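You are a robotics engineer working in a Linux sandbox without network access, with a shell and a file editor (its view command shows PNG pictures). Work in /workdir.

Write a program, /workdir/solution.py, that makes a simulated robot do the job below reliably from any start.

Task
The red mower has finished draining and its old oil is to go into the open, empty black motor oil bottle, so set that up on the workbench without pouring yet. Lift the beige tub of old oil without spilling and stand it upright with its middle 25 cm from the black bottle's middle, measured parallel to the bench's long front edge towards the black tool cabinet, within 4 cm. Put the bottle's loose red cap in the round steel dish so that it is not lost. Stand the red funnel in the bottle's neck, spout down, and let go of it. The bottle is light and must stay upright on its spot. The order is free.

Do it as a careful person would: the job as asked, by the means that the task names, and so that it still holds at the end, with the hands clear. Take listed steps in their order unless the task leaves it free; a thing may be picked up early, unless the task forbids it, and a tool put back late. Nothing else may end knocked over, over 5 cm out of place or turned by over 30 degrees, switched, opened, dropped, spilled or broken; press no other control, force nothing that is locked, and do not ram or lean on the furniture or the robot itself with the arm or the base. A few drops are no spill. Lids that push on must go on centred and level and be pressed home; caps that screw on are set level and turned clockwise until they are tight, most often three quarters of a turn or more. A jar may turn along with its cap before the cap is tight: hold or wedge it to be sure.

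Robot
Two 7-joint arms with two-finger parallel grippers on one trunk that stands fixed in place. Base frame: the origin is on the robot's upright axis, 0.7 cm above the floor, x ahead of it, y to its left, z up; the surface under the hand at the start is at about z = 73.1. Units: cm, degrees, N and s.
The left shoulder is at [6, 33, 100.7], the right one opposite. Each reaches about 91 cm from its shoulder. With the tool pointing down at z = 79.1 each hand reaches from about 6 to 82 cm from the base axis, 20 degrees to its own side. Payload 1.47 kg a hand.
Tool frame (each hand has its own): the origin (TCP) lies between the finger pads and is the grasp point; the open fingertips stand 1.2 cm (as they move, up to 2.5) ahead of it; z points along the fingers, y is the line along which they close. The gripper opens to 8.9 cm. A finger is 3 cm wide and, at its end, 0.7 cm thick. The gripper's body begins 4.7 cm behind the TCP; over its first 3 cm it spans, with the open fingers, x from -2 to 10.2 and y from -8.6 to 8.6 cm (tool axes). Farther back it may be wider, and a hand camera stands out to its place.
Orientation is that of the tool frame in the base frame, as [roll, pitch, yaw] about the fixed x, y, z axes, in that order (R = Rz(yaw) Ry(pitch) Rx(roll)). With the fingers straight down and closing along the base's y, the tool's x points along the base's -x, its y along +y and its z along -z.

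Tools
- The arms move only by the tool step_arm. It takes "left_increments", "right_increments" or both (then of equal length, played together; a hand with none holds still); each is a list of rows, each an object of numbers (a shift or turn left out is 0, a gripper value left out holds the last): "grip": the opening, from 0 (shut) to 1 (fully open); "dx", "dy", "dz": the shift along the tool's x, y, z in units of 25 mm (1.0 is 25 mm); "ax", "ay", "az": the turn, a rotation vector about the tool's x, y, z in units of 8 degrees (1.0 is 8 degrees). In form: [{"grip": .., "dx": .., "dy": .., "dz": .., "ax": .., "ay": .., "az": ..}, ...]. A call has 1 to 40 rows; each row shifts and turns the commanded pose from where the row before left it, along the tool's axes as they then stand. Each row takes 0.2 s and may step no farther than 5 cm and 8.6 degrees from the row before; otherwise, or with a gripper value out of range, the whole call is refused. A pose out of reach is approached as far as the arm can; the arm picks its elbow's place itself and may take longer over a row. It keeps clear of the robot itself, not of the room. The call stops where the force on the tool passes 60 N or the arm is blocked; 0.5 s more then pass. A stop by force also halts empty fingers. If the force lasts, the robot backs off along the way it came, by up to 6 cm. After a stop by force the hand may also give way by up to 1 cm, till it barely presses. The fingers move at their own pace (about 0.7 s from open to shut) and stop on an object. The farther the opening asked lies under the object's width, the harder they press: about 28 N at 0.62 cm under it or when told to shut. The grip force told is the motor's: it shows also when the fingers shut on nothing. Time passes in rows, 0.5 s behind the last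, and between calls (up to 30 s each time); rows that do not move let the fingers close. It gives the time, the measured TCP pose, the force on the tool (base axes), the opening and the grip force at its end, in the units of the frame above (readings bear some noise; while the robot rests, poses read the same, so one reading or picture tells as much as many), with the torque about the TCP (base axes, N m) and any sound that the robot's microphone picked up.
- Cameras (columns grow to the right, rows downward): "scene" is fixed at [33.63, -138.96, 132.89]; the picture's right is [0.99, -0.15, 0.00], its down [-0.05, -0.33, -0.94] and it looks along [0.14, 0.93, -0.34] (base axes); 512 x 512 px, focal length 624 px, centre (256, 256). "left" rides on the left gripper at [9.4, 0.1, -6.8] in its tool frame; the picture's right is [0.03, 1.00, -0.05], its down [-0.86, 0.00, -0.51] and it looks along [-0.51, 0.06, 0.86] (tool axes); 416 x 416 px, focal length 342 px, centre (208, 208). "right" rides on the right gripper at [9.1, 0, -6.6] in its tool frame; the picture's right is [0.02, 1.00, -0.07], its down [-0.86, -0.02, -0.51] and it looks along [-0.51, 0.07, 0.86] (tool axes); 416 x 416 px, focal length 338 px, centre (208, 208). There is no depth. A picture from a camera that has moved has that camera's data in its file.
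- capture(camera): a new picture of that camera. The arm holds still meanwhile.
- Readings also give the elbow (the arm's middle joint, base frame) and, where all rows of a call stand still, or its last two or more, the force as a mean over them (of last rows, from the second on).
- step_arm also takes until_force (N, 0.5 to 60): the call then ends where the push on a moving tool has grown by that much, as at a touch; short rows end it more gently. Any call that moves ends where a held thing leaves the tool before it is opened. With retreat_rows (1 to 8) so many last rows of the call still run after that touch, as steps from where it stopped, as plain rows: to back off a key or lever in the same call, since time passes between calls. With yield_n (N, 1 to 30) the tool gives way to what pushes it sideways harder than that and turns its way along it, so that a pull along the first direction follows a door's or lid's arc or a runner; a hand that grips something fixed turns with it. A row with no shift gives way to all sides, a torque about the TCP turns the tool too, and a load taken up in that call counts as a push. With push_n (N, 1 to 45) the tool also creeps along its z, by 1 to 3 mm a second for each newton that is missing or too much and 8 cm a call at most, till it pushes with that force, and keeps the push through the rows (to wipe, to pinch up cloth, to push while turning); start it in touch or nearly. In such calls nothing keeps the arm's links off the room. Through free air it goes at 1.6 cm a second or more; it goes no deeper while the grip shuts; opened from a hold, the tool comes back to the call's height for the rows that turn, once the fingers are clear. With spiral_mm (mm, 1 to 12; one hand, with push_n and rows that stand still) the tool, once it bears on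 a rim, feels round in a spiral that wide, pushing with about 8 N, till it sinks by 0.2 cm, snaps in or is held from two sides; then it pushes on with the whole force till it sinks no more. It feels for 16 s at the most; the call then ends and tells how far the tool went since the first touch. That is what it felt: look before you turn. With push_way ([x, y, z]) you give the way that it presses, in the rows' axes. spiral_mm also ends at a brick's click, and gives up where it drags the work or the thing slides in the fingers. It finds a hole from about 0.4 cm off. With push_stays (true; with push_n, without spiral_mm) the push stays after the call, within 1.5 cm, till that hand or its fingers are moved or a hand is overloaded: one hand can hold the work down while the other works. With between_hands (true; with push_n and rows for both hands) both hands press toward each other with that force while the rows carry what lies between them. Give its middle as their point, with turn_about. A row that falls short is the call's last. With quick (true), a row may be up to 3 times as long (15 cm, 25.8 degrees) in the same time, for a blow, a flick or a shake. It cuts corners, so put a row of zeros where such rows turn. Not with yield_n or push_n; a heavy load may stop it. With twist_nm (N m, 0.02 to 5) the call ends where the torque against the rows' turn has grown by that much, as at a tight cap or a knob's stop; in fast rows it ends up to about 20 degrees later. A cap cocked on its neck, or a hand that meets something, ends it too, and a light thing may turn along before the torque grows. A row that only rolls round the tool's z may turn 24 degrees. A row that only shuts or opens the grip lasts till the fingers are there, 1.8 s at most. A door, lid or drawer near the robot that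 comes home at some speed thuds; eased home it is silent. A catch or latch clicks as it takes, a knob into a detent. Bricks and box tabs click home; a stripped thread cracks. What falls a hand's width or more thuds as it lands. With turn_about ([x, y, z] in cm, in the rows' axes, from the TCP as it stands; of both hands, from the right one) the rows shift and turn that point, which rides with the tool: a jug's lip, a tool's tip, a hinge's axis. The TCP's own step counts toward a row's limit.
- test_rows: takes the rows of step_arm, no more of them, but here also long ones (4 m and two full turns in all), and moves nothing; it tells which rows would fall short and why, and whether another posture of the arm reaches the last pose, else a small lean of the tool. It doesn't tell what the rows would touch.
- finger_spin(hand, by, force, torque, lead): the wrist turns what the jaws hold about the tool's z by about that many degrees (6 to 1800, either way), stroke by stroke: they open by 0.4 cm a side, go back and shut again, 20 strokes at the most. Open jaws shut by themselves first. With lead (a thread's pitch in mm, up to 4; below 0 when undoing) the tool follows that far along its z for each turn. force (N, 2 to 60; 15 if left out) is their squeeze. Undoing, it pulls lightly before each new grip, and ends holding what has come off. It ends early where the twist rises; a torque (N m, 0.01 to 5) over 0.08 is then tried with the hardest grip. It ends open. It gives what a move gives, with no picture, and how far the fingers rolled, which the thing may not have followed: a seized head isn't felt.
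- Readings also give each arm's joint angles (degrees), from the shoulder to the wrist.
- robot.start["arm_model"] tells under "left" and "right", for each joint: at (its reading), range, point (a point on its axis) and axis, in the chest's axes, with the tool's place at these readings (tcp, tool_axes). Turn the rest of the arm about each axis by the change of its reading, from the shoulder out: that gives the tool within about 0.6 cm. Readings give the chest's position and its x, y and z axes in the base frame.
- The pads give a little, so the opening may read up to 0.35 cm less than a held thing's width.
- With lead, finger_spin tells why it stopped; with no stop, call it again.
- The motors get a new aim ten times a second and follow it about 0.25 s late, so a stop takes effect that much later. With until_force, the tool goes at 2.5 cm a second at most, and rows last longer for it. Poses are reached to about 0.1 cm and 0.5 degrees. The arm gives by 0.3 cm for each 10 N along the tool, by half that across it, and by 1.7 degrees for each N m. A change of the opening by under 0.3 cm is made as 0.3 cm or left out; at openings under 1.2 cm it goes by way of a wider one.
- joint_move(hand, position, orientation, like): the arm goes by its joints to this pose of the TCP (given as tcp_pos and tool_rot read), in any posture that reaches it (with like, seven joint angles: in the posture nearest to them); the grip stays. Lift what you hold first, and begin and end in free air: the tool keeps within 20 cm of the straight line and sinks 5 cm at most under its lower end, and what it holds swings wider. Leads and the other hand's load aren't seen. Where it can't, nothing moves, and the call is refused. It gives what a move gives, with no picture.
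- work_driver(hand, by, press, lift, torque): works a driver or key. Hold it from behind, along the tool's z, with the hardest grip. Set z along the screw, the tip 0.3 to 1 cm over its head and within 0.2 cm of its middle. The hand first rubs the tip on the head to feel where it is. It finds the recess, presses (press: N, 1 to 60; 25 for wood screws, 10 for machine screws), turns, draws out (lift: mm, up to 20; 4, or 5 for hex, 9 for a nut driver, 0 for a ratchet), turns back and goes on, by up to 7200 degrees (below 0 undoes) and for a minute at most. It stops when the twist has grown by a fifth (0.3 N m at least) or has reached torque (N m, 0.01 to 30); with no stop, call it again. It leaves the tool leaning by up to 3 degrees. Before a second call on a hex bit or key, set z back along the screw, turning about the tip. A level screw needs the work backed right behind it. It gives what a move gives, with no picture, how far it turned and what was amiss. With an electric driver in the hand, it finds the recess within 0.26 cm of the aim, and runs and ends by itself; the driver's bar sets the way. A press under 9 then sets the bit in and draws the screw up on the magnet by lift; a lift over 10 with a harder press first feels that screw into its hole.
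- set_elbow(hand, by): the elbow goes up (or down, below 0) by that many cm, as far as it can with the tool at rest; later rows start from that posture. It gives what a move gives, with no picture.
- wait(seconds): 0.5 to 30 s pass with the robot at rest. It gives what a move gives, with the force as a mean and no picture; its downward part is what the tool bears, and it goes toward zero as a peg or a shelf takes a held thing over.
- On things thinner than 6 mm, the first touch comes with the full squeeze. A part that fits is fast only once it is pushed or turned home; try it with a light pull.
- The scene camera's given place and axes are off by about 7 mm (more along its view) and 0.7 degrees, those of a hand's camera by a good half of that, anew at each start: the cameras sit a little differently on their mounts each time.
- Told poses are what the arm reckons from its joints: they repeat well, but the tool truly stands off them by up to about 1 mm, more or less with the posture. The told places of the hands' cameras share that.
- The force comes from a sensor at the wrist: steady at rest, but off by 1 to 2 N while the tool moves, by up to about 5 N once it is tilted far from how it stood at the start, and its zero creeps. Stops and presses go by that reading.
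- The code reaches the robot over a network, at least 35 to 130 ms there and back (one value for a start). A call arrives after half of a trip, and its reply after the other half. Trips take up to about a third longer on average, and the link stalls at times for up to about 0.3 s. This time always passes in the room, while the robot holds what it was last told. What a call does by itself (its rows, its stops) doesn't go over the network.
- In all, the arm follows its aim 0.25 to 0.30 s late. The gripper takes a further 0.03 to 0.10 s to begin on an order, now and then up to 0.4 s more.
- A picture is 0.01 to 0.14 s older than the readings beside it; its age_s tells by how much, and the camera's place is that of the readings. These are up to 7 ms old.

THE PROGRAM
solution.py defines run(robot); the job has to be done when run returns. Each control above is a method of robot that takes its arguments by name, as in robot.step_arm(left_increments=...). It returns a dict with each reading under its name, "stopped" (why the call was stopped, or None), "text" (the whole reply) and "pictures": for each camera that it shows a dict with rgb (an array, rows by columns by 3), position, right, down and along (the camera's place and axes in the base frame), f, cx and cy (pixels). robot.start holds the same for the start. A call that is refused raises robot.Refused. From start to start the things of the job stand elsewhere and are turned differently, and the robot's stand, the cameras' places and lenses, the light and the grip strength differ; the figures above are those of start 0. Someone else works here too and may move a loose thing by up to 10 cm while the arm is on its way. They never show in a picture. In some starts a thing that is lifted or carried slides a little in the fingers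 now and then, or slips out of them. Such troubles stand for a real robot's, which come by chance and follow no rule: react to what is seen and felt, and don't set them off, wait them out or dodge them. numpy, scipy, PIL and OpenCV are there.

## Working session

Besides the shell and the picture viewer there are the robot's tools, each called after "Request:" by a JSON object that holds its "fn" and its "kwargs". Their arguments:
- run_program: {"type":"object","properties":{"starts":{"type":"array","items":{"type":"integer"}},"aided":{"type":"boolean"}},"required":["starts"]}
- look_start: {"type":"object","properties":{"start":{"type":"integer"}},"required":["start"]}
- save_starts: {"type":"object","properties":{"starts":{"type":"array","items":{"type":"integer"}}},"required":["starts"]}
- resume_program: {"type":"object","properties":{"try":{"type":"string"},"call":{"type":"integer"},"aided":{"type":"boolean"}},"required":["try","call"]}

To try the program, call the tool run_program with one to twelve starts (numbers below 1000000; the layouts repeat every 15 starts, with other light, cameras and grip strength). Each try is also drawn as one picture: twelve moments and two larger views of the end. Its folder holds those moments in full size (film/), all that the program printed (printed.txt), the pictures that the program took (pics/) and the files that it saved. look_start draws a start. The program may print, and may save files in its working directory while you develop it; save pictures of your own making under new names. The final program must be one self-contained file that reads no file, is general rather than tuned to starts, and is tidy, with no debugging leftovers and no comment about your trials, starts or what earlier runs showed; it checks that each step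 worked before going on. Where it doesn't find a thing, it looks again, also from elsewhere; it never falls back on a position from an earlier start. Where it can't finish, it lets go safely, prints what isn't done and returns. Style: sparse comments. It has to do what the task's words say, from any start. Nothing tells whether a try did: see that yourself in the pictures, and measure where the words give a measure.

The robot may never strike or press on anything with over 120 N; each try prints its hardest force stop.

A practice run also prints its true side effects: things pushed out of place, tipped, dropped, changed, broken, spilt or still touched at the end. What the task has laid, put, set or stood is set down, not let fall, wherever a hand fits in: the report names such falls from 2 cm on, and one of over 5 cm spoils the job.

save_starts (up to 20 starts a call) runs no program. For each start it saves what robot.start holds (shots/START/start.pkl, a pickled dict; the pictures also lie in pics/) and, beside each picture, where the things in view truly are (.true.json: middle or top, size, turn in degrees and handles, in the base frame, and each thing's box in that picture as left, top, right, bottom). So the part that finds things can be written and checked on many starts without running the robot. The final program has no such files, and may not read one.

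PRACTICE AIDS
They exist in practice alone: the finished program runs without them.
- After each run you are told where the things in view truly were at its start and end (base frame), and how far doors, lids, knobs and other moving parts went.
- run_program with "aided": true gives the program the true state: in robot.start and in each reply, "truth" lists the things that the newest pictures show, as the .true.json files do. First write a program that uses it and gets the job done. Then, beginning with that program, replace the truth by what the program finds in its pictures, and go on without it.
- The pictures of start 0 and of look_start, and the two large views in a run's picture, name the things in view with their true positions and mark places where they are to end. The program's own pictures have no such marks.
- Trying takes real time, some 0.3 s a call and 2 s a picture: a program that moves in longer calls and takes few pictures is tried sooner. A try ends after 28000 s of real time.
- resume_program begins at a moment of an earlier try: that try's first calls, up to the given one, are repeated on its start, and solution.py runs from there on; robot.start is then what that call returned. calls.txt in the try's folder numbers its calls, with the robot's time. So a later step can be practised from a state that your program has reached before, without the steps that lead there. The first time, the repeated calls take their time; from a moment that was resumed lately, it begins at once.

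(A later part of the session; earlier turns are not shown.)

View /workdir/my/a.png

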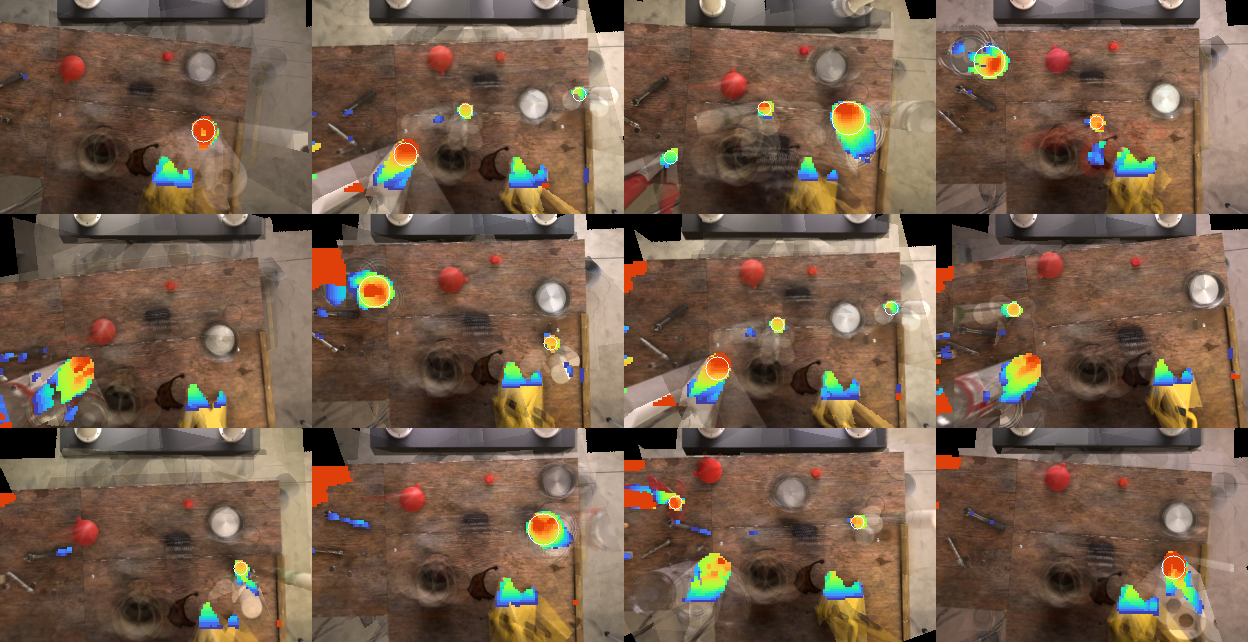

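```bash
cd /workdir && wc -l dev/[a-h]_*.py dev/z_log.py && cat dev/a_core.py dev/b_view.py
```

```text
  163 dev/a_core.py
  223 dev/b_view.py
  385 dev/c_find.py
   80 dev/d_room.py
  199 dev/e_arm.py
  497 dev/f_job.py
   70 dev/z_log.py
 1617 total
from collections import namedtuple
from contextlib import suppress
from functools import cached_property
from itertools import combinations, islice, product

import cv2
import numpy as np
from scipy import ndimage, optimize
from scipy.spatial.distance import cdist
from scipy.spatial.transform import Rotation

UP = np.array([0.0, 0.0, 1.0])
HANDS = ("left", "right")
SIDE = {"left": 1.0, "right": -1.0}
WOOD = np.array([1.0, 0.73, 0.57])
AREA = np.array([[8.0, -72.0], [104.0, 68.0]])
FULL_OPENING = 8.9
LENS, LINE_OF_SIGHT = np.array([9.25, 0.0, -6.7]), np.array([-0.51, 0.0, 0.86])

# The tipped mower overhangs the bench beyond this distance from the front edge and above this height.
MOWER_DEPTH, MOWER_HEIGHT = 54.0, 27.0

# Tool position, yaw and lean for the first look round; each hand's last pose is also where it parks.
SURVEY = {
    "left": (((30, 4, 125), 0, -3), ((48, 4, 120), 0, 8), ((42, 28, 124), 25, 0), ((46, 24, 122), 95, -5),
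             ((48, 16, 122), 180, -10), ((52, 24, 122), 305, 12), ((42, 46, 124), 275, 0)),
    "right": (((30, -14, 125), 0, -3), ((54, -12, 119), -3, 5), ((50, -22, 121), -65, 0), ((38, -34, 124), -105, 0),
              ((46, -26, 122), 180, -10), ((50, -40, 122), 98, 3), ((40, -46, 124), 38, 5)),
}


class Failed(Exception):
    pass


# ---------------------------------------------------------------- geometry

def unit(v):
    v = np.asarray(v, float)
    return v / np.linalg.norm(v, axis=-1, keepdims=True)


def turn(axis, degrees):
    return Rotation.from_rotvec(unit(axis) * np.radians(degrees)).as_matrix()


def rotvec(matrix):
    return cv2.Rodrigues(np.ascontiguousarray(matrix))[0].ravel()


def matrix(vector):
    return cv2.Rodrigues(np.asarray(vector, float))[0]


def heading(degrees):
    return np.array([np.cos(np.radians(degrees)), np.sin(np.radians(degrees)), 0.0])


def downward(yaw=0.0, lean=0.0):
    """Tool axes with the fingers down, then leaning towards the heading yaw."""
    return turn(UP, yaw) @ turn([0, -1, 0], lean) @ np.diag([-1.0, 1.0, -1.0])


def frame(z, y):
    z = unit(z)
    y = unit(y - z * (z @ y))
    return np.column_stack([np.cross(y, z), y, z])


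def across(axis):
    u = unit(np.cross(axis, UP if abs(axis[2]) < 0.9 else [1.0, 0, 0]))
    return u, np.cross(axis, u)


def swing(a, b):
    """Rotation vector of the shortest turn from direction a to direction b."""
    n = np.cross(a, b)
    return n / (np.linalg.norm(n) + 1e-12) * np.arctan2(np.linalg.norm(n), a @ b)


def angle(a, b):
    return np.degrees(np.arccos(np.clip(unit(a) @ unit(b), -1, 1)))


def bearing(v):
    return np.degrees(np.arctan2(v[1], v[0]))


def route(poses, step=4.0, swivel=8.0, gentle=False):
    """The pose after each row along straight legs, the first pose included."""
    out = [poses[0]]
    for (p0, r0), (p1, r1) in zip(poses, poses[1:]):
        w = rotvec(r1 @ r0.T)
        count = max(np.linalg.norm(p1 - p0) / step, np.degrees(np.linalg.norm(w)) / swivel)
        if count < 1e-4:
            continue
        if gentle:
            shares = (1 - np.cos(np.linspace(0, np.pi, int(count * 1.6) + 4))) / 2
        else:
            shares = np.linspace(0, 1, int(np.ceil(count)) + 1)
        out += [(p0 + (p1 - p0) * s, matrix(w * s) @ r0) for s in shares[1:]]
    return out


def as_rows(poses):
    rows = []
    for (p0, r0), (p1, r1) in zip(poses, poses[1:]):
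        values = np.r_[r0.T @ (p1 - p0) / 2.5, np.degrees(rotvec(r0.T @ r1)) / 8]
        rows.append(dict(zip(("dx", "dy", "dz", "ax", "ay", "az"), map(float, values))))
    return rows


class Chain:
    """Kinematics of one arm."""

    def __init__(self, start, hand):
        model = start["arm_model"][hand]
        origin, axes = np.array(start["chest position"]), np.array(start["chest axes"])
        self.side = SIDE[hand]
        self.zero = np.array(model["at"])
        self.low, self.high = np.array(model["range"]).T + [[2], [-2]]
        self.points = origin + np.array(model["point"]) @ axes
        self.axes = unit(np.array(model["axis"]) @ axes)
        self.tcp = origin + np.array(model["tcp"]) @ axes
        self.tool = Rotation.from_matrix((np.array(model["tool_axes"]) @ axes).T).as_matrix()
        self.shoulder = self.points[0]

    def forward(self, q):
        rot, shift = np.eye(3), np.zeros(3)
        points, axes = np.empty((7, 3)), np.empty((7, 3))
        for i, change in enumerate(np.radians(q - self.zero)):
            points[i], axes[i] = rot @ self.points[i] + shift, rot @ self.axes[i]
            rot = rot @ matrix(self.axes[i] * change)
            shift = points[i] - rot @ self.points[i]
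        return rot @ self.tcp + shift, rot @ self.tool, points, axes

    def slack(self, q):
        return np.minimum(q - self.low, self.high - q).min()

    def solve(self, pos, rot, q, elbow=1.0):
        """Joint angles near q that reach the pose, or None; elbow is how readily the elbow swings out."""
        weights = np.array([1, 1, elbow, 1, 1, 1, 1])
        for _ in range(40):
            p, r, points, axes = self.forward(q)
            error = np.r_[(pos - p) / 30, rotvec(rot @ r.T)]
            if np.abs(error).max() < 2e-3:
                return q
            jac = np.vstack([np.cross(axes, p - points).T / 30, axes.T]) * weights
            step = weights * (jac.T @ np.linalg.solve(jac @ jac.T + 1e-3 * np.eye(6), error))
            step *= min(1.0, 0.5 / (np.abs(step).max() + 1e-9))
            q = np.clip(q + np.degrees(step), self.low, self.high)
        return None

    def posture(self, pos, rot):
        """Elbow-up joint angles for a pose, or None."""
        base = bearing(pos - 25 * rot[:, 2] - self.shoulder)
        yaw = bearing(-matrix(swing(rot[:, 2], -UP)) @ rot[:, 0])
        roll = self.side * ((yaw - base) % 360 - 180)
        for last in (roll, -roll)[:1 + (abs(roll) > 110)]:
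            q = self.solve(pos, rot, np.array([-self.side * base, -10, 0, 110, 0, 70, last]), 0.25)
            if q is not None and q[3] > 28 and abs(q[2]) < 45 and self.slack(q) > 3:
                return q
        return None


# ---------------------------------------------------------------- pictures

def fingertip(opening):
    """How far the fingertips stand ahead of the TCP."""
    return 2.5 - 1.3 * (opening / 8.9) ** 2.5


def corners(xs, ys, zs):
    return np.array([[x, y, z] for x in xs for y in ys for z in zs], float)


def sample(image, uv, outside=0):
    flat = uv.reshape(-1, 2).astype(np.float32)
    grid = np.pad(flat, ((0, -len(flat) % 1024), (0, 0))).reshape(-1, 1024, 2)
    out = cv2.remap(image, grid, None, cv2.INTER_LINEAR, borderValue=(outside,) * 4)
    return out.reshape((-1,) + image.shape[2:])[:len(flat)].reshape(uv.shape[:-1] + image.shape[2:])


def ramp(value, none, full):
    return np.clip((value - none) / (full - none), 0, 1)


class Camera:
    """Corrections to a hand camera's told place and to its colours."""

    def __init__(self, hand):
        self.hand, self.mount, self.gain = hand, np.zeros(6), np.ones(3, np.float32)


class View:
    def __init__(self, picture, camera, pose, opening):
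        self.camera, self.hand, self.pose = camera, camera.hand, pose
        self.rgb = np.asarray(picture["rgb"]).astype(np.float32)
        self.told_place = np.array(picture["position"], float)
        self.told_axes = np.column_stack([picture[k] for k in ("right", "down", "along")])
        self.f, self.centre = picture["f"], np.array([picture["cx"], picture["cy"]]) - 0.5
        self.clear = np.zeros(self.rgb.shape[:2], np.float32)
        self.clear[2:-2, 2:-2] = 1
        half, tip = opening / 2, fingertip(opening)
        for side in (-1, 1):
            finger = np.vstack([corners((-1.9, 1.9), (half - 0.3, half + 2.0), (tip + 0.3,)),
                                corners((-1.9, 2.2), (half - 0.3, half + 4.0), (-3.0,))]) * [1, side, 1]
            self.fill(self.clear, pose[0] + finger @ pose[1].T, 0)

    def placed(self, mount=None):
        mount = self.camera.mount if mount is None else mount
        return self.told_place + self.told_axes @ mount[:3], self.told_axes @ matrix(mount[3:])

    def project(self, points):
        place, axes = self.placed()
        local = (points - place) @ axes
        depth = local[..., 2:]
        return np.where(depth > 1, self.f * local[..., :2] / np.maximum(depth, 1) + self.centre, -1e4)

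    def onto(self, uv, z, mount=None):
        """Where the rays through these pixels meet the level plane at z."""
        place, axes = self.placed(mount)
        rays = np.concatenate([(uv - self.centre) / self.f, np.ones_like(uv[..., :1])], -1) @ axes.T
        return place + rays * (z - place[2]) / rays[..., 2:]

    def sees(self, points):
        return sample(self.clear, self.project(points)) > 0.99

    def fill(self, image, points, value):
        uv = self.project(points)
        uv = uv[(np.abs(uv) < 9e3).all(-1)]
        if len(uv) > 2:
            cv2.fillConvexPoly(image, cv2.convexHull(np.round(uv).astype(np.int32)), value)

    @cached_property
    def grey(self):
        return blur(self.rgb.mean(-1), 0.8)

    @cached_property
    def colour(self):
        return blur(self.rgb, 0.8) * self.camera.gain

    @cached_property
    def tint(self):
        """Shortfall of green and of blue against red."""
        r, g, b = np.moveaxis(self.colour, -1, 0)
        return (r - g) / (r + 12), (r - b) / (r + 12)

    @cached_property
    def red(self):
        green, blue = self.tint
        return ramp(green - 0.7 * np.maximum(blue - green, 0), 0.2, 0.48)

    @cached_property
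    def wood(self):
        green, blue = (blur(t, 1.0) for t in self.tint)
        return ramp(blue, 0.16, 0.26) * ramp(green, 0.1, 0.16) * ramp(green, 0.42, 0.35) * ramp(blue - green, 0.34, 0.27)

    @cached_property
    def shade(self):
        """Brightness against that of the wood."""
        return self.grey / np.median(np.r_[self.grey[self.wood > 0.5], 70])

    @cached_property
    def neutral(self):
        green, blue = self.tint
        return ramp(np.abs(blue), 0.28, 0.16) * ramp(np.abs(green), 0.2, 0.13)

    @cached_property
    def beige(self):
        green, blue = self.tint
        return 0.6 * np.log(self.grey + 10) - 3 * np.abs(green - 0.1) - np.abs(blue - 0.27)

    @cached_property
    def gloom(self):
        return -np.log(self.grey + 6)

    @cached_property
    def pale(self):
        green, blue = self.tint
        return ramp(self.beige - np.median(self.beige), 0.1, 0.35) * ramp(blue, 0.08, 0.16) * ramp(green, 0.22, 0.17)

    @cached_property
    def dark(self):
        return ramp(self.grey, 85, 55) * (1 - self.wood * ramp(self.grey, 20, 35))

    @cached_property
    def dim(self):
        return ramp(self.shade, 1.0, 0.75)

    @cached_property
    def black(self):
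        return ramp(self.grey, 85, 55) * self.neutral

    @cached_property
    def bare(self):
        return cv2.erode(((self.wood > 0.5) & (self.shade > 0.55) & (self.shade < 1.6)).astype(np.float32), None, iterations=2)

    @cached_property
    def foreign(self):
        """Neither wood nor a stain or worn patch on it."""
        green, blue = (blur(t, 1.5) for t in self.tint)
        stain = (self.shade < 0.6) & (green > 0.14) & (green < 0.55) & (blue > 0.2)
        worn = (self.shade < 1.6) & (green > 0.09) & (blue > 0.15) & (blue < 0.3)
        return (((self.wood < 0.3) & ~stain & ~worn) | (self.shade > 1.9)).astype(np.float32)


def level_grid(z, cell, low=AREA[0], high=AREA[1]):
    x, y = np.meshgrid(np.arange(low[0], high[0], cell), np.arange(low[1], high[1], cell), indexing="ij")
    return np.stack([x, y, np.full_like(x, z, dtype=float)], -1)


def blur(image, sigma):
    return cv2.GaussianBlur(image.astype(np.float32), (0, 0), sigma)


def grain(view, grid, fine):
    """The picture's contrast-normalised texture laid onto a grid, and where it is valid."""
    uv = view.project(grid)
    flat = sample(np.log(view.grey + 8), uv)
    detail = blur(flat, fine) - blur(flat, 3)
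    valid = cv2.erode((sample(view.clear, uv) > 0.99).astype(np.uint8), np.ones((9, 9), np.uint8))
    detail *= valid
    return detail / np.sqrt(blur(detail ** 2, 4) + 1e-4), valid


def rough_height(views):
    heights, scores = np.arange(64.0, 86.0, 0.75), []
    for z in heights:
        layers = np.array([grain(v, level_grid(z, 0.7), 1.0)[0] for v in views])
        scores.append((layers.sum(0) ** 2 - (layers ** 2).sum(0)).sum())
    return heights[np.argmax(scores)]


def match_grain(views, z, reach):
    """Pixels of pairs of views that show the same spot of the bench top."""
    cell, half = 0.2, 14
    grid = level_grid(z, cell)
    layers = [grain(v, grid, 0.8) for v in views]
    span = half + reach
    matches = []
    for i, j in combinations(range(len(views)), 2):
        (a, seen_a), (b, seen_b) = layers[i], layers[j]
        both = cv2.erode(seen_a & seen_b, np.ones((2 * span + 1,) * 2, np.uint8), borderValue=0)
        spots = np.argwhere(both[::22, ::22]) * 22
        pairs = []
        for r, c in spots[::1 + len(spots) // 60]:
            score = cv2.matchTemplate(b[r - span:r + span + 1, c - span:c + span + 1],
                                      a[r - half:r + half + 1, c - half:c + half + 1], cv2.TM_CCOEFF_NORMED)
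            m, n = np.unravel_index(score.argmax(), score.shape)
            if score[m, n] > 0.6 and 0 < m < 2 * reach and 0 < n < 2 * reach:
                shift = np.array([m + peak_offset(*score[m - 1:m + 2, n]), n + peak_offset(*score[m, n - 1:n + 2])])
                pairs.append((grid[r, c], grid[r, c] + np.r_[(shift - reach) * cell, 0]))
        if len(pairs) > 3:
            pairs = np.array(pairs)
            matches.append((views[i], views[i].project(pairs[:, 0]), views[j], views[j].project(pairs[:, 1])))
    return matches


def peak_offset(before, at, after):
    return np.clip(0.5 * (after - before) / np.maximum(2 * at - before - after, 1e-6), -0.5, 0.5)


def calibrate(views, cameras):
    """Adjusts the cameras' mounts till all views agree on the wood grain; gives the bench's height."""
    x = np.r_[np.zeros(12), rough_height(views)]
    spread = np.tile([0.3, 0.3, 0.6, 0.006, 0.006, 0.006], 2)

    def errors(x):
        mount = dict(zip(HANDS, (x[:6], x[6:12])))
        gaps = np.concatenate([(a.onto(p, x[12], mount[a.hand]) - b.onto(q, x[12], mount[b.hand]))[:, :2].ravel()
                               for a, p, b, q in matches])
        return np.r_[gaps / np.sqrt(1 + (gaps / slack) ** 2) / 0.2, x[:12] / spread]

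    for reach, slack in ((13, 0.8), (4, 0.2)):
        matches = match_grain(views, x[12], reach)
        if len(matches) < 5:
            raise Failed("the bench top was not found")
        x = optimize.least_squares(errors, x, x_scale=np.r_[spread, 0.3], max_nfev=20, ftol=1e-4).x
        cameras["left"].mount, cameras["right"].mount = x[:6], x[6:12]
    for hand in HANDS:
        wood = np.vstack([sample(view.rgb, uv) for a, p, b, q in matches for view, uv in ((a, p), (b, q))
                          if view.hand == hand])
        gain = WOOD / np.median(wood / (wood.sum(1, keepdims=True) + 1), 0)
        cameras[hand].gain = (gain / gain.mean()).astype(np.float32)
    return x[12]
```

```bash
cd /workdir && cat dev/c_find.py
```

```text
# ---------------------------------------------------------------- round things

class Solid:
    """A body of revolution, described by (radius, height) rings about its axis.

    pieces are the convex parts whose outline shows in the feature image, cover is a generous hull,
    and balls are rings of spheres (radius, height, size, count) that stand for it in clearance checks.
    """

    pieces, cover, balls, feature, contrast = (), (), (), "red", 0.3

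    def __init__(self, origin, axis=UP, scale=1.0):
        self.origin, self.axis, self.scale = np.array(origin, float), unit(axis), scale
        self.support = 0.0

    def at(self, origin, axis=None):
        return type(self)(origin, self.axis if axis is None else axis, self.scale)

    def carried(self, pose):
        return self.at(pose[0] + pose[1] @ self.origin, pose[1] @ self.axis)

    def turned(self, rot, pivot):
        return self.at(pivot + rot @ (self.origin - pivot), rot @ self.axis)

    def relative(self, pose):
        return self.at(pose[1].T @ (self.origin - pose[0]), pose[1].T @ self.axis)

    def along(self, height):
        return self.origin + self.axis * height * self.scale

    @property
    def middle(self):
        return self.origin

    @property
    def bottom(self):
        return min(self.rings(piece)[:, 2].min() for piece in self.pieces)

    def rings(self, piece, count=36):
        u, v = across(self.axis)
        t = np.linspace(0, 2 * np.pi, count, endpoint=False)[:, None]
        return np.vstack([self.along(h) + r * self.scale * (u * np.cos(t) + v * np.sin(t)) for r, h in piece])

    def spheres(self):
        return np.vstack([np.c_[self.rings(((r, h),), count), np.full(count, size * self.scale)]
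                          for r, h, size, count in self.balls])

    def outline(self, view):
        """Points on the silhouette with their outward normals in the picture."""
        hulls = []
        for piece in self.pieces:
            points = self.rings(piece)
            uv = view.project(points).astype(np.float32)
            if np.abs(uv).max() > 5e3:
                return np.zeros((0, 3)), np.zeros((0, 2))
            order = cv2.convexHull(uv, returnPoints=False).ravel()
            hulls.append((points[order], uv[order]))
        found = []
        for points, uv in hulls:
            edges = np.roll(uv, -1, 0) - uv
            ends = np.r_[0, np.cumsum(np.linalg.norm(edges, axis=1))]
            places = np.interp(np.linspace(0, ends[-1], 48, endpoint=False), ends, np.arange(len(ends)))
            i, share = places.astype(int), (places % 1)[:, None]
            spots = points[i] + share * (np.roll(points, -1, 0) - points)[i]
            keep = [all(other is uv or cv2.pointPolygonTest(other, tuple(p), True) < -2 for _, other in hulls)
                    for p in view.project(spots)]
            found.append((spots[keep], unit(edges[i, ::-1] * [1, -1] + 1e-9)[keep]))
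        return tuple(np.vstack(part) for part in zip(*found))

    def edges(self, view, reach):
        """For visible outline points: how far out, in cm, the picture's edge lies (nan for none)."""
        points, normals = self.outline(view)
        seen = view.sees(points) if len(points) else []
        points, normals = points[seen], normals[seen]
        if len(points) < 8:
            return None
        px = view.f / np.linalg.norm(points - view.placed()[0], axis=1)
        span = int(max(4, reach * px.mean()))
        steps = np.arange(-span - 3, span + 4)
        uv = view.project(points)[:, None] + normals[:, None] * steps[:, None]
        line = sample(getattr(view, self.feature), uv)
        line[sample(view.clear, uv) < 0.99] = np.nan
        drop = np.nan_to_num((line[:, :-4] + line[:, 1:-3] - line[:, 3:-1] - line[:, 4:]) / 2)
        best = 1 + np.argmax(drop[:, 1:-1] * (1 - 0.5 * (steps[3:-3] / span) ** 2), axis=1)
        before, peak, after = (drop[np.arange(len(best)), best + k] for k in (-1, 0, 1))
        gap = steps[best + 2] + peak_offset(before, peak, after) - 0.4
        return points, normals / px[:, None], np.where(peak > self.contrast, gap / px, np.nan)

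    def fitted(self, views, freedom, reaches=(1.5, 1.0, 0.6, 0.3)):
        """Fits the outline to the views; freedom is the expected error in x, y, z, tilt and scale."""
        spread = np.array(freedom[:4] + freedom[3:]) + 1e-6
        u, v = across(self.axis)

        def model(x):
            x = x * spread
            return type(self)(self.origin + x[:3], self.axis + x[3] * u + x[4] * v, self.scale + x[5])

        x, new = np.zeros(6), model(np.zeros(6))
        for reach in reaches:
            jac, gaps = [], []
            for view in views:
                found = new.edges(view, reach)
                if found is not None:
                    points, normals, gap = found
                    arm = points - new.origin
                    motions = [*np.eye(3), np.cross(v, arm), np.cross(-u, arm), arm]
                    jac.append(np.column_stack([((view.project(points + 1e-3 * m) - view.project(points))
                                                 * normals).sum(1) * 1e3 for m in motions]))
                    gaps.append(gap)
            if not gaps:
                return new
            jac, gaps = np.vstack(jac) * spread, np.concatenate(gaps)
            good = np.isfinite(gaps)
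            jac, gaps, step = jac[good], gaps[good], np.zeros(6)
            for soft in (1.0, 0.5, 0.25, 0.25):
                weight = 30 / (1 + ((gaps - jac @ step) / (soft * reach)) ** 2) ** 2
                step = np.linalg.solve((jac.T * weight) @ jac + np.eye(6), (jac.T * weight) @ gaps - x)
            x = x + step
            new = model(x)
        new.support = np.sum(np.abs(gaps - jac @ step) < 0.22) / max(len(good), 24)
        return new


class Funnel(Solid):
    """The origin is the middle of the mouth; the axis runs to the spout."""

    radius, length, slope = 5.6, 12.15, 36.0
    pieces = (((5.6, 0), (5.6, 0.65), (0.8, 7.0)), ((0.8, 7.0), (0.57, 12.15)))
    cover = ((8.3, -0.5), (7.0, 2.0), (1.3, 12.8))
    balls = ((4.7, 0.7, 1.1, 14), (2.2, 3.0, 1.5, 6), (0, 5.2, 1.8, 1), (0, 7.6, 1, 1), (0, 9.5, 1, 1), (0, 11.3, 1, 1))

    @property
    def middle(self):
        return self.along(3.0)

    @property
    def tip(self):
        return self.along(self.length)

    def lying(self, middle, yaw):
        dip = np.arctan2(5.6 - 0.8, 12.15 - 0.65)
        axis = heading(yaw) * np.cos(dip) - UP * np.sin(dip)
        return self.at(middle + (UP * (5.6 * np.cos(dip) + 0.65 * np.sin(dip)) - 2.5 * heading(yaw)) * self.scale, axis)

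    def tab(self, views):
        """The direction in which the tab stands out from the rim, or None if it is hidden."""
        ring = self.rings(((6.6, 0.1),), 72)
        red, count = np.zeros(72), np.zeros(72)
        for view in views:
            free = view.clear.copy()
            for piece in self.pieces:
                view.fill(free, self.rings([(r + 0.3, h) for r, h in piece]), 0)
            uv = view.project(ring)
            seen = sample(free, uv) > 0.99
            red += seen * sample(view.red, uv)
            count += seen
        share = ndimage.uniform_filter1d(red / np.maximum(count, 1), 3, mode="wrap")
        return unit(ring[share.argmax()] - self.along(0.1)) if share.max() > 0.5 else None


class Cap(Solid):
    """The origin is its middle."""

    radius, height = 1.92, 2.1
    pieces = (((1.92, -1.05), (1.92, 1.05)),)
    cover = ((2.7, -1.5), (2.7, 1.6))
    balls = ((0.95, 0, 1.05, 6),)


class Tub(Solid):
    """The origin is the middle of the rim."""

    radius, wall, height = 7.5, 6.7, 8.7
    pieces, feature, contrast = (((7.5, -1.0), (7.5, 0)),), "beige", 0.12
    cover = ((8.3, 0.5), (7.4, -8.7))
    balls = ((5.9, -1.4, 1.7, 18), (5.0, -4.2, 2.0, 12), (4.7, -6.7, 2.0, 12))

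    @property
    def bottom(self):
        return self.along(-self.height)[2]


class Dish(Solid):
    """The origin is the middle of the rim."""

    radius, height, floor = 7.2, 4.1, 1.4
    cover = ((8.4, 0.5), (7.8, -4.1))
    balls = ((6.7, -0.8, 0.9, 30), (6.0, -2.8, 1.1, 20))


class Neck(Solid):
    """The bottle's open mouth."""

    radius, height = 1.52, 20.55
    pieces, feature, contrast = (((1.52, 0),),), "gloom", 0.2


def bottle_spheres(neck, broad):
    body = [np.r_[neck.along(-h) + broad * side * neck.scale, 3.2 * neck.scale]
            for h in np.arange(6.0, 19, 2.4) for side in (-3.1, 0, 3.1)]
    return np.array(body + [np.r_[neck.along(-0.5), 2.0], np.r_[neck.along(-3.5), 3.0]])


# ---------------------------------------------------------------- finding things

def agreement(views, feature, grid, quorum=2.0):
    """Mean of a feature over the views that see each point, lessened where too few do."""
    total, count = np.zeros((2,) + grid.shape[:-1], np.float32)
    for view in views:
        uv = view.project(grid)
        seen = sample(view.clear, uv)
        total += seen * sample(getattr(view, feature), uv)
        count += seen
    return total / np.maximum(count, min(quorum, 0.5 + len(views) / 4))


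def band_mean(image, inner, outer, cell):
    n = int(outer / cell) + 1
    r = np.hypot(*np.mgrid[-n:n + 1, -n:n + 1]) * cell
    kernel = ((r >= inner) & (r <= outer)).astype(np.float32)
    return cv2.filter2D(image, -1, kernel / kernel.sum())


def ring_scores(views, grid, radii, cell):
    """How well the views agree on a circular edge in the grid's plane about each point, for each radius."""
    field, count = np.zeros(grid.shape[:2], complex), np.zeros(grid.shape[:2])
    for view in views:
        uv = view.project(grid)
        seen = cv2.erode(sample(view.clear, uv), np.ones((5, 5), np.uint8)) > 0.99
        gx, gy = np.gradient(blur(sample(view.gloom, uv), 0.6))
        field += seen * (gx + 1j * gy) ** 2 / (gx ** 2 + gy ** 2 + 0.08 ** 2)
        count += seen
    field /= np.maximum(count, min(3, len(views)))
    n = int(max(radii) / cell) + 4
    x, y = np.mgrid[-n:n + 1, -n:n + 1] * cell
    scores = []
    for radius in radii:
        weight = np.exp(-0.5 * ((np.hypot(x, y) - radius) / cell) ** 2)
        kernel = weight / weight.sum() * np.exp(2j * np.arctan2(y, x))
        scores.append(cv2.filter2D(field.real, -1, kernel.real) + cv2.filter2D(field.imag, -1, kernel.imag))
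    return np.array(scores)


def peaks(score, grid, least, most):
    spots = np.argwhere((score == ndimage.maximum_filter(score, 9)) & (score > least))
    return [grid[tuple(s)] for s in sorted(spots, key=lambda s: -score[tuple(s)])[:most]]


class Bench:
    """The bench top's height, front edge and left end."""

    def __init__(self, views, z):
        self.z = z
        grid = level_grid(z, 0.4)
        x, y = grid[..., 0], grid[..., 1]
        layers = [(v.placed()[0], sample(v.wood * ramp(v.shade, 0.45, 0.7), v.project(grid)),
                   cv2.erode(v.sees(grid).astype(np.uint8), None, iterations=3)) for v in views]

        def rise(way):
            """Where the wood begins along this way, in the views that look outwards over the edge."""
            total, count = np.zeros((2,) + x.shape)
            for place, wood, seen in layers:
                seen = seen * ((place - grid) @ way > 2)
                gx, gy = np.gradient(blur(wood, 0.8))
                total += seen * (gx * way[0] + gy * way[1])
                count += seen
            return total / np.maximum(count, 1)

        def line(step, part, yaw):
            bins = np.round((grid[part] @ heading(yaw) + 200) / 0.4).astype(int)
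            mean = np.bincount(bins, step[part]) / np.maximum(np.bincount(bins), 0.9 * np.bincount(bins).max())
            return mean.max(), yaw, mean.argmax() * 0.4 - 200

        step, part = rise(heading(0)), (x < 50) & (np.abs(y + 5) < 40)
        quality, yaw, self.front = max(line(step, part, yaw) for yaw in np.arange(-25, 25, 0.25))
        if quality < 0.08:
            raise Failed("the bench's front edge was not found")
        self.inward, self.rightward = heading(yaw), heading(yaw - 90)
        quality, _, end = line(rise(self.rightward), np.abs(self.depth(grid) - 17) < 15, yaw - 90)
        self.end = end if quality > 0.1 else -AREA[1, 1]

    def depth(self, points):
        return points @ self.inward - self.front

    def holds(self, points, margin=0.0):
        return (np.abs(self.depth(points) - 33) < 33 - margin) & (points @ self.rightward > self.end + margin)

    def grid(self, height, cell, near=None, span=26.0):
        if near is None:
            return level_grid(self.z + height, cell)
        return level_grid(self.z + height, cell, near[:2] - span, near[:2] + span)


def best_supported(things, least):
    return max((t for t in things if t.support >= least), key=lambda t: t.support, default=None)


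def find_funnel(views, bench, known=None, near=None):
    grid = bench.grid(3.5, 0.5, near)
    score = blur(agreement(views, "red", grid), 5) * bench.holds(grid)
    model = known or Funnel(np.zeros(3), UP, 1.02)
    sizing = 0.0 if known else 0.04
    found = []
    for spot in peaks(score, grid, 0.35, 4):
        foot = spot - 3.5 * UP
        seeing = [v for v in views if v.sees(spot)]
        guesses = [model.at(foot, UP)] + [model.lying(foot, yaw) for yaw in range(0, 360, 30)]
        for guess in guesses:
            found.append(guess.fitted(seeing, (2, 2, 0.02, 0.0 if guess is guesses[0] else 0.01, 0), (2.5, 1.5))
                         .fitted(seeing, (1, 1, 0.05, 0.0 if guess is guesses[0] else 0.1, sizing), (2.5, 1.5, 0.8, 0.4)))
            if found[-1].support > 0.9:
                break
    return best_supported([f for f in found if 0.88 < f.scale < 1.16], 0.7)


def find_cap(views, bench, known=None, near=None, floor=0.0):
    grid = bench.grid(floor + 1.4, 0.4, near)
    red = agreement(views, "red", grid)
    score = (band_mean(red, 0, 1.7, 0.4) - 1.5 * band_mean(red, 3.5, 5, 0.4)) * bench.holds(grid, -1)
    model = known or Cap(np.zeros(3), UP, 1.02)
    sizing = 0.0 if known else 0.04
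    found = []
    for spot in peaks(score, grid, 0.25, 4):
        seeing = [v for v in views if v.sees(spot)]
        flat = model.at(spot + UP * (Cap.height / 2 * model.scale - 1.4), UP)
        found.append(flat.fitted(seeing, (2, 2, 0.02, 0, sizing), (1.2, 0.6, 0.3)))
        if found[-1].support < 0.97:
            found += [model.at(spot + UP * (Cap.radius * model.scale - 1.4), heading(yaw))
                      .fitted(seeing, (2, 2, 0.02, 0.1, 0), (1.2, 0.6, 0.3)) for yaw in range(0, 180, 30)]
    return best_supported([c for c in found if 0.85 < c.scale < 1.2], 0.7)


def find_tub(views, bench, known=None, near=None):
    scale = known.scale if known else 1.02
    grid = bench.grid(Tub.height * scale, 0.3, near)
    rim = agreement(views, "pale", grid)
    oil = band_mean(agreement(views, "dark", grid - 2.5 * UP), 0, 3, 0.3)
    score = (band_mean(rim, 6.2 * scale, 7.4 * scale, 0.3) - band_mean(rim, 8.6 * scale, 10 * scale, 0.3))
    freedom = (1, 1, 0.02, 0, 0) if known else (1, 1, 0.4, 0, 0.05)
    found = [Tub(spot, UP, scale).fitted([v for v in views if v.sees(spot)], freedom)
             for spot in peaks(score * ramp(oil, 0.1, 0.4) * bench.holds(grid, 3), grid, 0.15, 3)]
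    return best_supported([t for t in found if 0.85 < t.scale < 1.2], 0.55)


def find_dish(views, bench, known=None, near=None):
    steel, wood = (band_mean(agreement(views, feature, bench.grid(2.5, 0.3, near)), 0, 5.5, 0.3)
                   for feature in ("neutral", "bare"))
    found = []
    for scale in [known.scale] if known else (0.95, 1.01, 1.07):
        grid = bench.grid(Dish.height * scale, 0.3, near)
        rings = ring_scores(views, grid, Dish.radius * scale + np.array([-0.5, -0.1]), 0.3).max(0)
        score = rings * ramp(steel, 0.1, 0.4) * ramp(wood, 0.4, 0.15) * bench.holds(grid, 3)
        found.append(Dish(grid[np.unravel_index(score.argmax(), score.shape)], UP, scale))
        found[-1].support = score.max()
    return best_supported(found, 0.22)


def find_neck(views, bench, known=None, near=None):
    grid = bench.grid(0, 0.5, near)
    body = np.min([band_mean(agreement(views, feature, grid + UP * h), 0, r, 0.5)
                   for feature, h, r in (("dim", 3, 2.5), ("black", 15, 2.5), ("black", 18.5, 1.5))], axis=0)
    heights = [known.origin[2] - bench.z] if known else np.arange(18.8, 23.6, 0.3)
    freedom = (0.5, 0.5, 0.03, 0, 0) if known else (0.5, 0.5, 0.5, 0, 0.01)
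    found = []
    for spot in peaks(blur(body, 2) * bench.holds(grid, 2), grid, 0.2, 4):
        seeing = [v for v in views if v.sees(spot + UP * Neck.height)]
        best = (0.0, None)
        for height in heights if seeing else ():
            patch = bench.grid(height, 0.15, spot, 7)
            dark = ramp(band_mean(agreement(seeing, "grey", patch, 0.5), 0, 1.1, 0.15), 45, 10)
            score = ring_scores(seeing, patch, [Neck.radius * height / Neck.height], 0.15)[0] * dark
            if score.max() > best[0]:
                best = score.max(), Neck(patch[np.unravel_index(score.argmax(), score.shape)], UP, height / Neck.height)
        if best[0] > 0.1:
            found.append(best[1].fitted(seeing, freedom, (0.5, 0.3, 0.2)))
    return best_supported(found, 0.6)


def find_seated_funnel(views, bench, known, neck):
    grid = bench.grid(neck.origin[2] - bench.z + 5, 0.5, neck.origin, 16)
    spots = [neck.origin + 5 * UP] + peaks(blur(agreement(views, "red", grid), 5), grid, 0.35, 2)
    found = [known.at(spot + 2.6 * UP, -UP).fitted(views, (1.5, 1.5, 0.6, 0.15, 0), (2, 1.5, 1, 0.6, 0.3)) for spot in spots]
    return best_supported([f for f in found if f.tip[2] < neck.origin[2] - 2 and angle(f.axis, -UP) < 25], 0.5)
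```

```bash
cd /workdir && cat dev/d_room.py dev/e_arm.py
```

```text
# ---------------------------------------------------------------- obstacles

def hand_spheres(opening):
    half, tip = opening / 2, fingertip(opening)
    finger = np.array([[-0.75, half + 0.4, tip - 0.75, 0.8], [0.75, half + 0.4, tip - 0.75, 0.8],
                       [0, half + 0.9, tip - 2.6, 1.5], [0, half + 1.8, -2.6, 2.1], [0, half / 2 + 3.8, -5.6, 2.5],
                       [0, 3, -10, 3.5]])
    body = [[9.3, 0, -7.6, 2.4], [6, 0, -10.3, 1.8], [-5.8, 0, -11.5, 2.8],
            [0, 0, -15, 4.6], [0, 0, -20, 4.6], [0, 0, -25, 5.0]]
    return np.vstack([finger, finger * [1, -1, 1, 1], body])


def placed(spheres, pose):
    return np.c_[pose[0] + spheres[:, :3] @ pose[1].T, spheres[:, 3]]


def rod(a, b, radius, count=6):
    return np.c_[np.linspace(a, b, count), np.full(count, radius)]


def sphere_gaps(spheres, others):
    return (cdist(spheres[:, :3], others[:, :3]) - others[:, 3]).min(1) - spheres[:, 3]


class Room:
    """The bench, the job's things on it and a height map of everything else."""

    def __init__(self, bench):
        self.bench, self.things = bench, {}
        self.grid = bench.grid(0, 1.0)
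        self.voxels = self.grid[:, :, None] + np.arange(0.5, 27)[:, None] * UP
        self.bare, self.foreign = np.zeros((2,) + self.voxels.shape[:-1], np.int16)
        self.seen, self.footprints = np.zeros((2,) + self.grid.shape[:-1], np.uint8)
        self.heights = self.field = None

    def spheres(self, name):
        thing = self.things[name]
        return bottle_spheres(thing, self.bench.rightward) if name == "bottle" else thing.spheres()

    def hull(self, name):
        if name == "bottle":
            return np.vstack([s[:3] + s[3] * corners(*[(-1, 1)] * 3) for s in self.spheres(name)])
        return self.things[name].rings(self.things[name].cover)

    def carve(self, views):
        """Space is empty where views look through it onto bare wood."""
        hulls = [self.hull(name) for name in self.things]
        for hull in hulls:
            cv2.fillConvexPoly(self.footprints, cv2.convexHull(np.round(hull[:, 1::-1] - AREA[0, ::-1]).astype(np.int32)), 1)
        for view in views:
            pixels = np.moveaxis(np.indices(view.clear.shape)[::-1], 0, -1).astype(float)
            telling = view.clear * self.bench.holds(view.onto(pixels, self.bench.z), 0.5)
            for hull in hulls:
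                view.fill(telling, hull, 0)
            votes = sample(np.dstack([telling * view.bare, telling * view.foreign]), view.project(self.voxels)) > 0.5
            self.bare += votes[..., 0]
            self.foreign += votes[..., 1]
            self.seen = np.minimum(self.seen + view.sees(self.grid), 2)
        empty = self.bare > self.foreign // 3
        evidence = np.where(empty, self.foreign / 3 - self.bare, np.where(self.foreign >= 2, 1.0, -0.05))
        heights = np.pad(evidence, ((0, 0), (0, 0), (1, 0))).cumsum(2).argmax(2)
        ceiling = np.logical_and.accumulate(~empty | (np.arange(27) < heights[..., None]), axis=2).sum(2)
        heights = np.where(self.seen < 2, ceiling, np.minimum(ceiling, heights + np.minimum(heights, 6)))
        heights = ndimage.grey_opening(heights * self.bench.holds(self.grid, 0.5) * (self.footprints == 0), 2)
        self.heights = heights * (heights > 1)
        self.field = ndimage.distance_transform_edt(np.arange(50) >= self.heights[..., None]) - 0.7

    def solids(self, ignore=()):
        return [self.spheres(name) for name in self.things if name not in ignore]

    def gaps(self, spheres, solids):
        """Free distance round each sphere, the bench top itself left aside."""
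        centres, radii = spheres[:, :3], spheres[:, 3]
        cells = (centres - np.r_[AREA[0], self.bench.z + 0.5]).T
        size = self.things["bottle"].scale if "bottle" in self.things else 0.95
        overhang = np.maximum(MOWER_DEPTH * size - self.bench.depth(centres), self.bench.z + MOWER_HEIGHT - centres[:, 2])
        gaps = np.minimum(ndimage.map_coordinates(self.field, cells, order=1, mode="nearest"), overhang) - radii
        return np.minimum(gaps, sphere_gaps(spheres, np.vstack(solids))) if solids else gaps


# ---------------------------------------------------------------- the arms

def shifted(pose, shift):
    return pose[0] + shift, pose[1]


def backed(pose, distance):
    return shifted(pose, -distance * pose[1][:, 2])


def turned(pose, rot, pivot):
    return pivot + rot @ (pose[0] - pivot), rot @ pose[1]


def level(v):
    return v * [1, 1, 0]


def choose(options, rate, enough=3.0, least=0.4):
    """Of (penalty, plan) options, the plan with the best clearance less penalty and that clearance."""
    top, chosen = -np.inf, (None, -np.inf)
    for penalty, plan in sorted(options, key=lambda option: option[0]):
        if enough - penalty <= top:
            break
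        margin = min(rate(plan), enough)
        if margin >= least and margin - penalty > top:
            top, chosen = margin - penalty, (plan, margin)
    return chosen


class Link:
    """The robot's controls and its latest readings."""

    def __init__(self, robot):
        self.robot, self.state = robot, robot.start

    def call(self, control, **arguments):
        try:
            self.state = getattr(self.robot, control)(**arguments)
        except self.robot.Refused as refusal:
            raise Failed(f"a move was refused ({refusal})") from None
        return self.state


class Arm:
    """One arm's readings, pictures and clearance-checked moves."""

    def __init__(self, link, hand):
        self.link, self.hand = link, hand
        self.chain, self.camera = Chain(link.state, hand), Camera(hand)
        self.tour = [(np.array(pos, float), downward(yaw, lean)) for pos, yaw, lean in SURVEY[hand]]
        self.home = self.tour[-1]
        self.parked = self.chain.posture(*self.home)
        self.other = self.room = self.load = None

    def reading(self, name):
        return np.array(self.link.state[f"{self.hand}_{name}"], float)

    @property
    def pose(self):
        return self.reading("tcp_pos"), Rotation.from_euler("xyz", self.reading("tool_rot"), degrees=True).as_matrix()

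    @property
    def joints(self):
        return self.reading("joint angles")

    @property
    def opening(self):
        return float(self.reading("opening"))

    @property
    def held(self):
        return self.load.carried(self.pose)

    def look(self):
        picture = self.link.robot.capture(camera=self.hand)["pictures"][self.hand]
        return View(picture, self.camera, self.pose, self.opening)

    def grip(self, opening):
        if abs(opening - self.opening) > 0.2:
            self.link.call("step_arm", **{f"{self.hand}_increments": [{"grip": min(1.0, opening / FULL_OPENING)}]})

    def check(self, reply):
        """Whether a move ended at an expected touch; raises if it went wrong."""
        stopped = reply["stopped"] or ""
        if self.load and ("left the tool" in stopped or self.opening < 0.1):
            self.load = None
            raise Failed("it slipped out of the fingers")
        if "as much as was asked" in stopped:
            return True
        if stopped or "out of reach" in reply["text"]:
            raise Failed(f"the {self.hand} arm fell short ({stopped or 'out of reach'})")
        return False

    def move(self, *poses, step=4.0, swivel=8.0, gentle=False, **options):
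        rows = as_rows(route([self.pose, *poses], step, swivel, gentle))
        return any(self.check(self.link.call("step_arm", **{f"{self.hand}_increments": rows[i:i + 40]}, **options))
                   for i in range(0, len(rows), 40))

    def jump(self, pose, like):
        euler = Rotation.from_matrix(pose[1]).as_euler("xyz", degrees=True)
        self.check(self.link.call("joint_move", hand=self.hand, position=pose[0].tolist(), orientation=euler.tolist(),
                                  like=like.tolist()))

    def parts(self, q, opening):
        """Spheres round the hand, the forearm and the upper arm with its column."""
        pos, rot, joints, axes = self.chain.forward(q)
        elbow = joints[4] + axes[4] * ((joints[3] - joints[4]) @ axes[4])
        upper = np.vstack([rod(joints[0], joints[2], 6.0), rod(joints[0], joints[0] - 28 * UP, 7.0)])
        return (pos, rot), placed(hand_spheres(opening), (pos, rot)), rod(joints[4], elbow, 6.0), upper

    def clearance(self, postures, opening, load=None, ignore=()):
        other = self.other
        solids = self.room.solids(ignore) + list(other.parts(other.joints if other.load else other.parked, FULL_OPENING)[1:])
        least, spheres = np.inf, []
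        cargo = load.spheres() if load else np.zeros((0, 4))
        for q in postures:
            pose, hand, forearm, upper = self.parts(q, opening)
            body = np.vstack([hand[hand[:, 3] > 1], forearm])
            least = min(least, sphere_gaps(hand, upper).min(), 3 * (body[:, 2] - body[:, 3] - self.room.bench.z).min(),
                        self.chain.slack(q) / 4)
            spheres += [hand, forearm, placed(cargo, pose)]
        return min(least, self.room.gaps(np.vstack(spheres), solids).min())

    def postures(self, poses, q=None):
        """Joint angles along straight legs, or None where the arm cannot follow them."""
        q = self.chain.posture(*poses[0]) if q is None else q
        found = []
        for pose in route(poses, 2.5, 9):
            before, q = q, None if q is None else self.chain.solve(*pose, q)
            if q is None or q[3] < 25 or np.abs(q - before).max() > 30:
                return None
            found.append(q)
        return found

    def margin(self, poses, opening, load=None, ignore=(), q=None):
        postures = self.postures(poses, q)
        return self.clearance(postures, opening, load, ignore) if postures else -np.inf

    def exits(self, pose, q):
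        """Clear ways from a pose out into free air, shortest first, each with its last joint angles."""
        bench = self.room.bench
        need = min(2.5, self.clearance([q], self.opening, self.load) - 0.4)
        found = []
        for height, depth in ((26 if self.load else 18, 70), (30, 44), (38, 38), (46, 32), (52, 22)):
            back = -bench.inward * max(0, bench.depth(pose[0]) - depth)
            rise = max(0, bench.z + height - pose[0][2])
            for first in (shifted(pose, UP * min(rise, 14)), backed(pose, 8), shifted(pose, UP * rise), shifted(pose, back)):
                way = [pose, first, shifted(pose, back + UP * rise)]
                postures = self.postures(way, q)
                if postures and self.clearance(postures, self.opening, self.load) >= need:
                    found.append(([pose] + [b for a, b in zip(way, way[1:]) if np.abs(b[0] - a[0]).max() > 0.01], postures[-1]))
                    break
        return found

    def travel(self, goal):
        """Goes to a pose by the lowest way that is clear."""
        if not self.other.load:
            self.other.park()
        self.go(goal)

    def go(self, goal):
        start, q, end = self.pose, self.joints, self.chain.posture(*goal)
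        if end is None:
            raise Failed("a pose is out of reach")
        if self.room is None:
            return self.jump(goal, end)
        need = min(2.5, self.clearance([q, end], self.opening, self.load) - 0.4)
        straight = self.postures([start, goal], q)
        if straight and np.abs(straight[-1] - end)[3:].max() < 12 and self.clearance(straight, self.opening, self.load) >= need:
            return self.move(goal, gentle=bool(self.load))
        pairs = product(enumerate(self.exits(start, q)), enumerate(self.exits(goal, end)))
        for (_, (out, a)), (_, (down, b)) in sorted(pairs, key=lambda pair: pair[0][0] + pair[1][0]):
            sweep = np.linspace(a, b, int(np.abs(b - a).max() / 6) + 3)
            if self.clearance(sweep, self.opening, self.load) >= 3.5:
                self.move(*out[1:], gentle=bool(self.load))
                self.jump(down[-1], b)
                return self.move(*down[-2::-1], gentle=bool(self.load))
        raise Failed(f"the {self.hand} arm has no clear way")

    def park(self):
        if np.linalg.norm(self.pose[0] - self.home[0]) > 1:
            self.go(self.home)

    def viewpoints(self, target, distance, leans, ignore=()):
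        """Poses from which the camera has a clear sight of a point, with their joint angles."""
        solids = self.room.solids(ignore)
        if self.other.load:
            solids += self.other.parts(self.other.joints, self.other.opening)[1:3]
        for yaw, lean in product(range(0, 360, 30), leans):
            rot = downward(yaw, lean)
            sight = rot @ LINE_OF_SIGHT
            pose = target - distance * sight - rot @ LENS, rot
            if self.room.gaps(rod(target - 9 * sight, target - distance * sight, 0, 12), solids).min() > 2.5:
                q = self.chain.posture(*pose)
                if q is not None and self.clearance([q], FULL_OPENING) > 4:
                    yield pose, q
```

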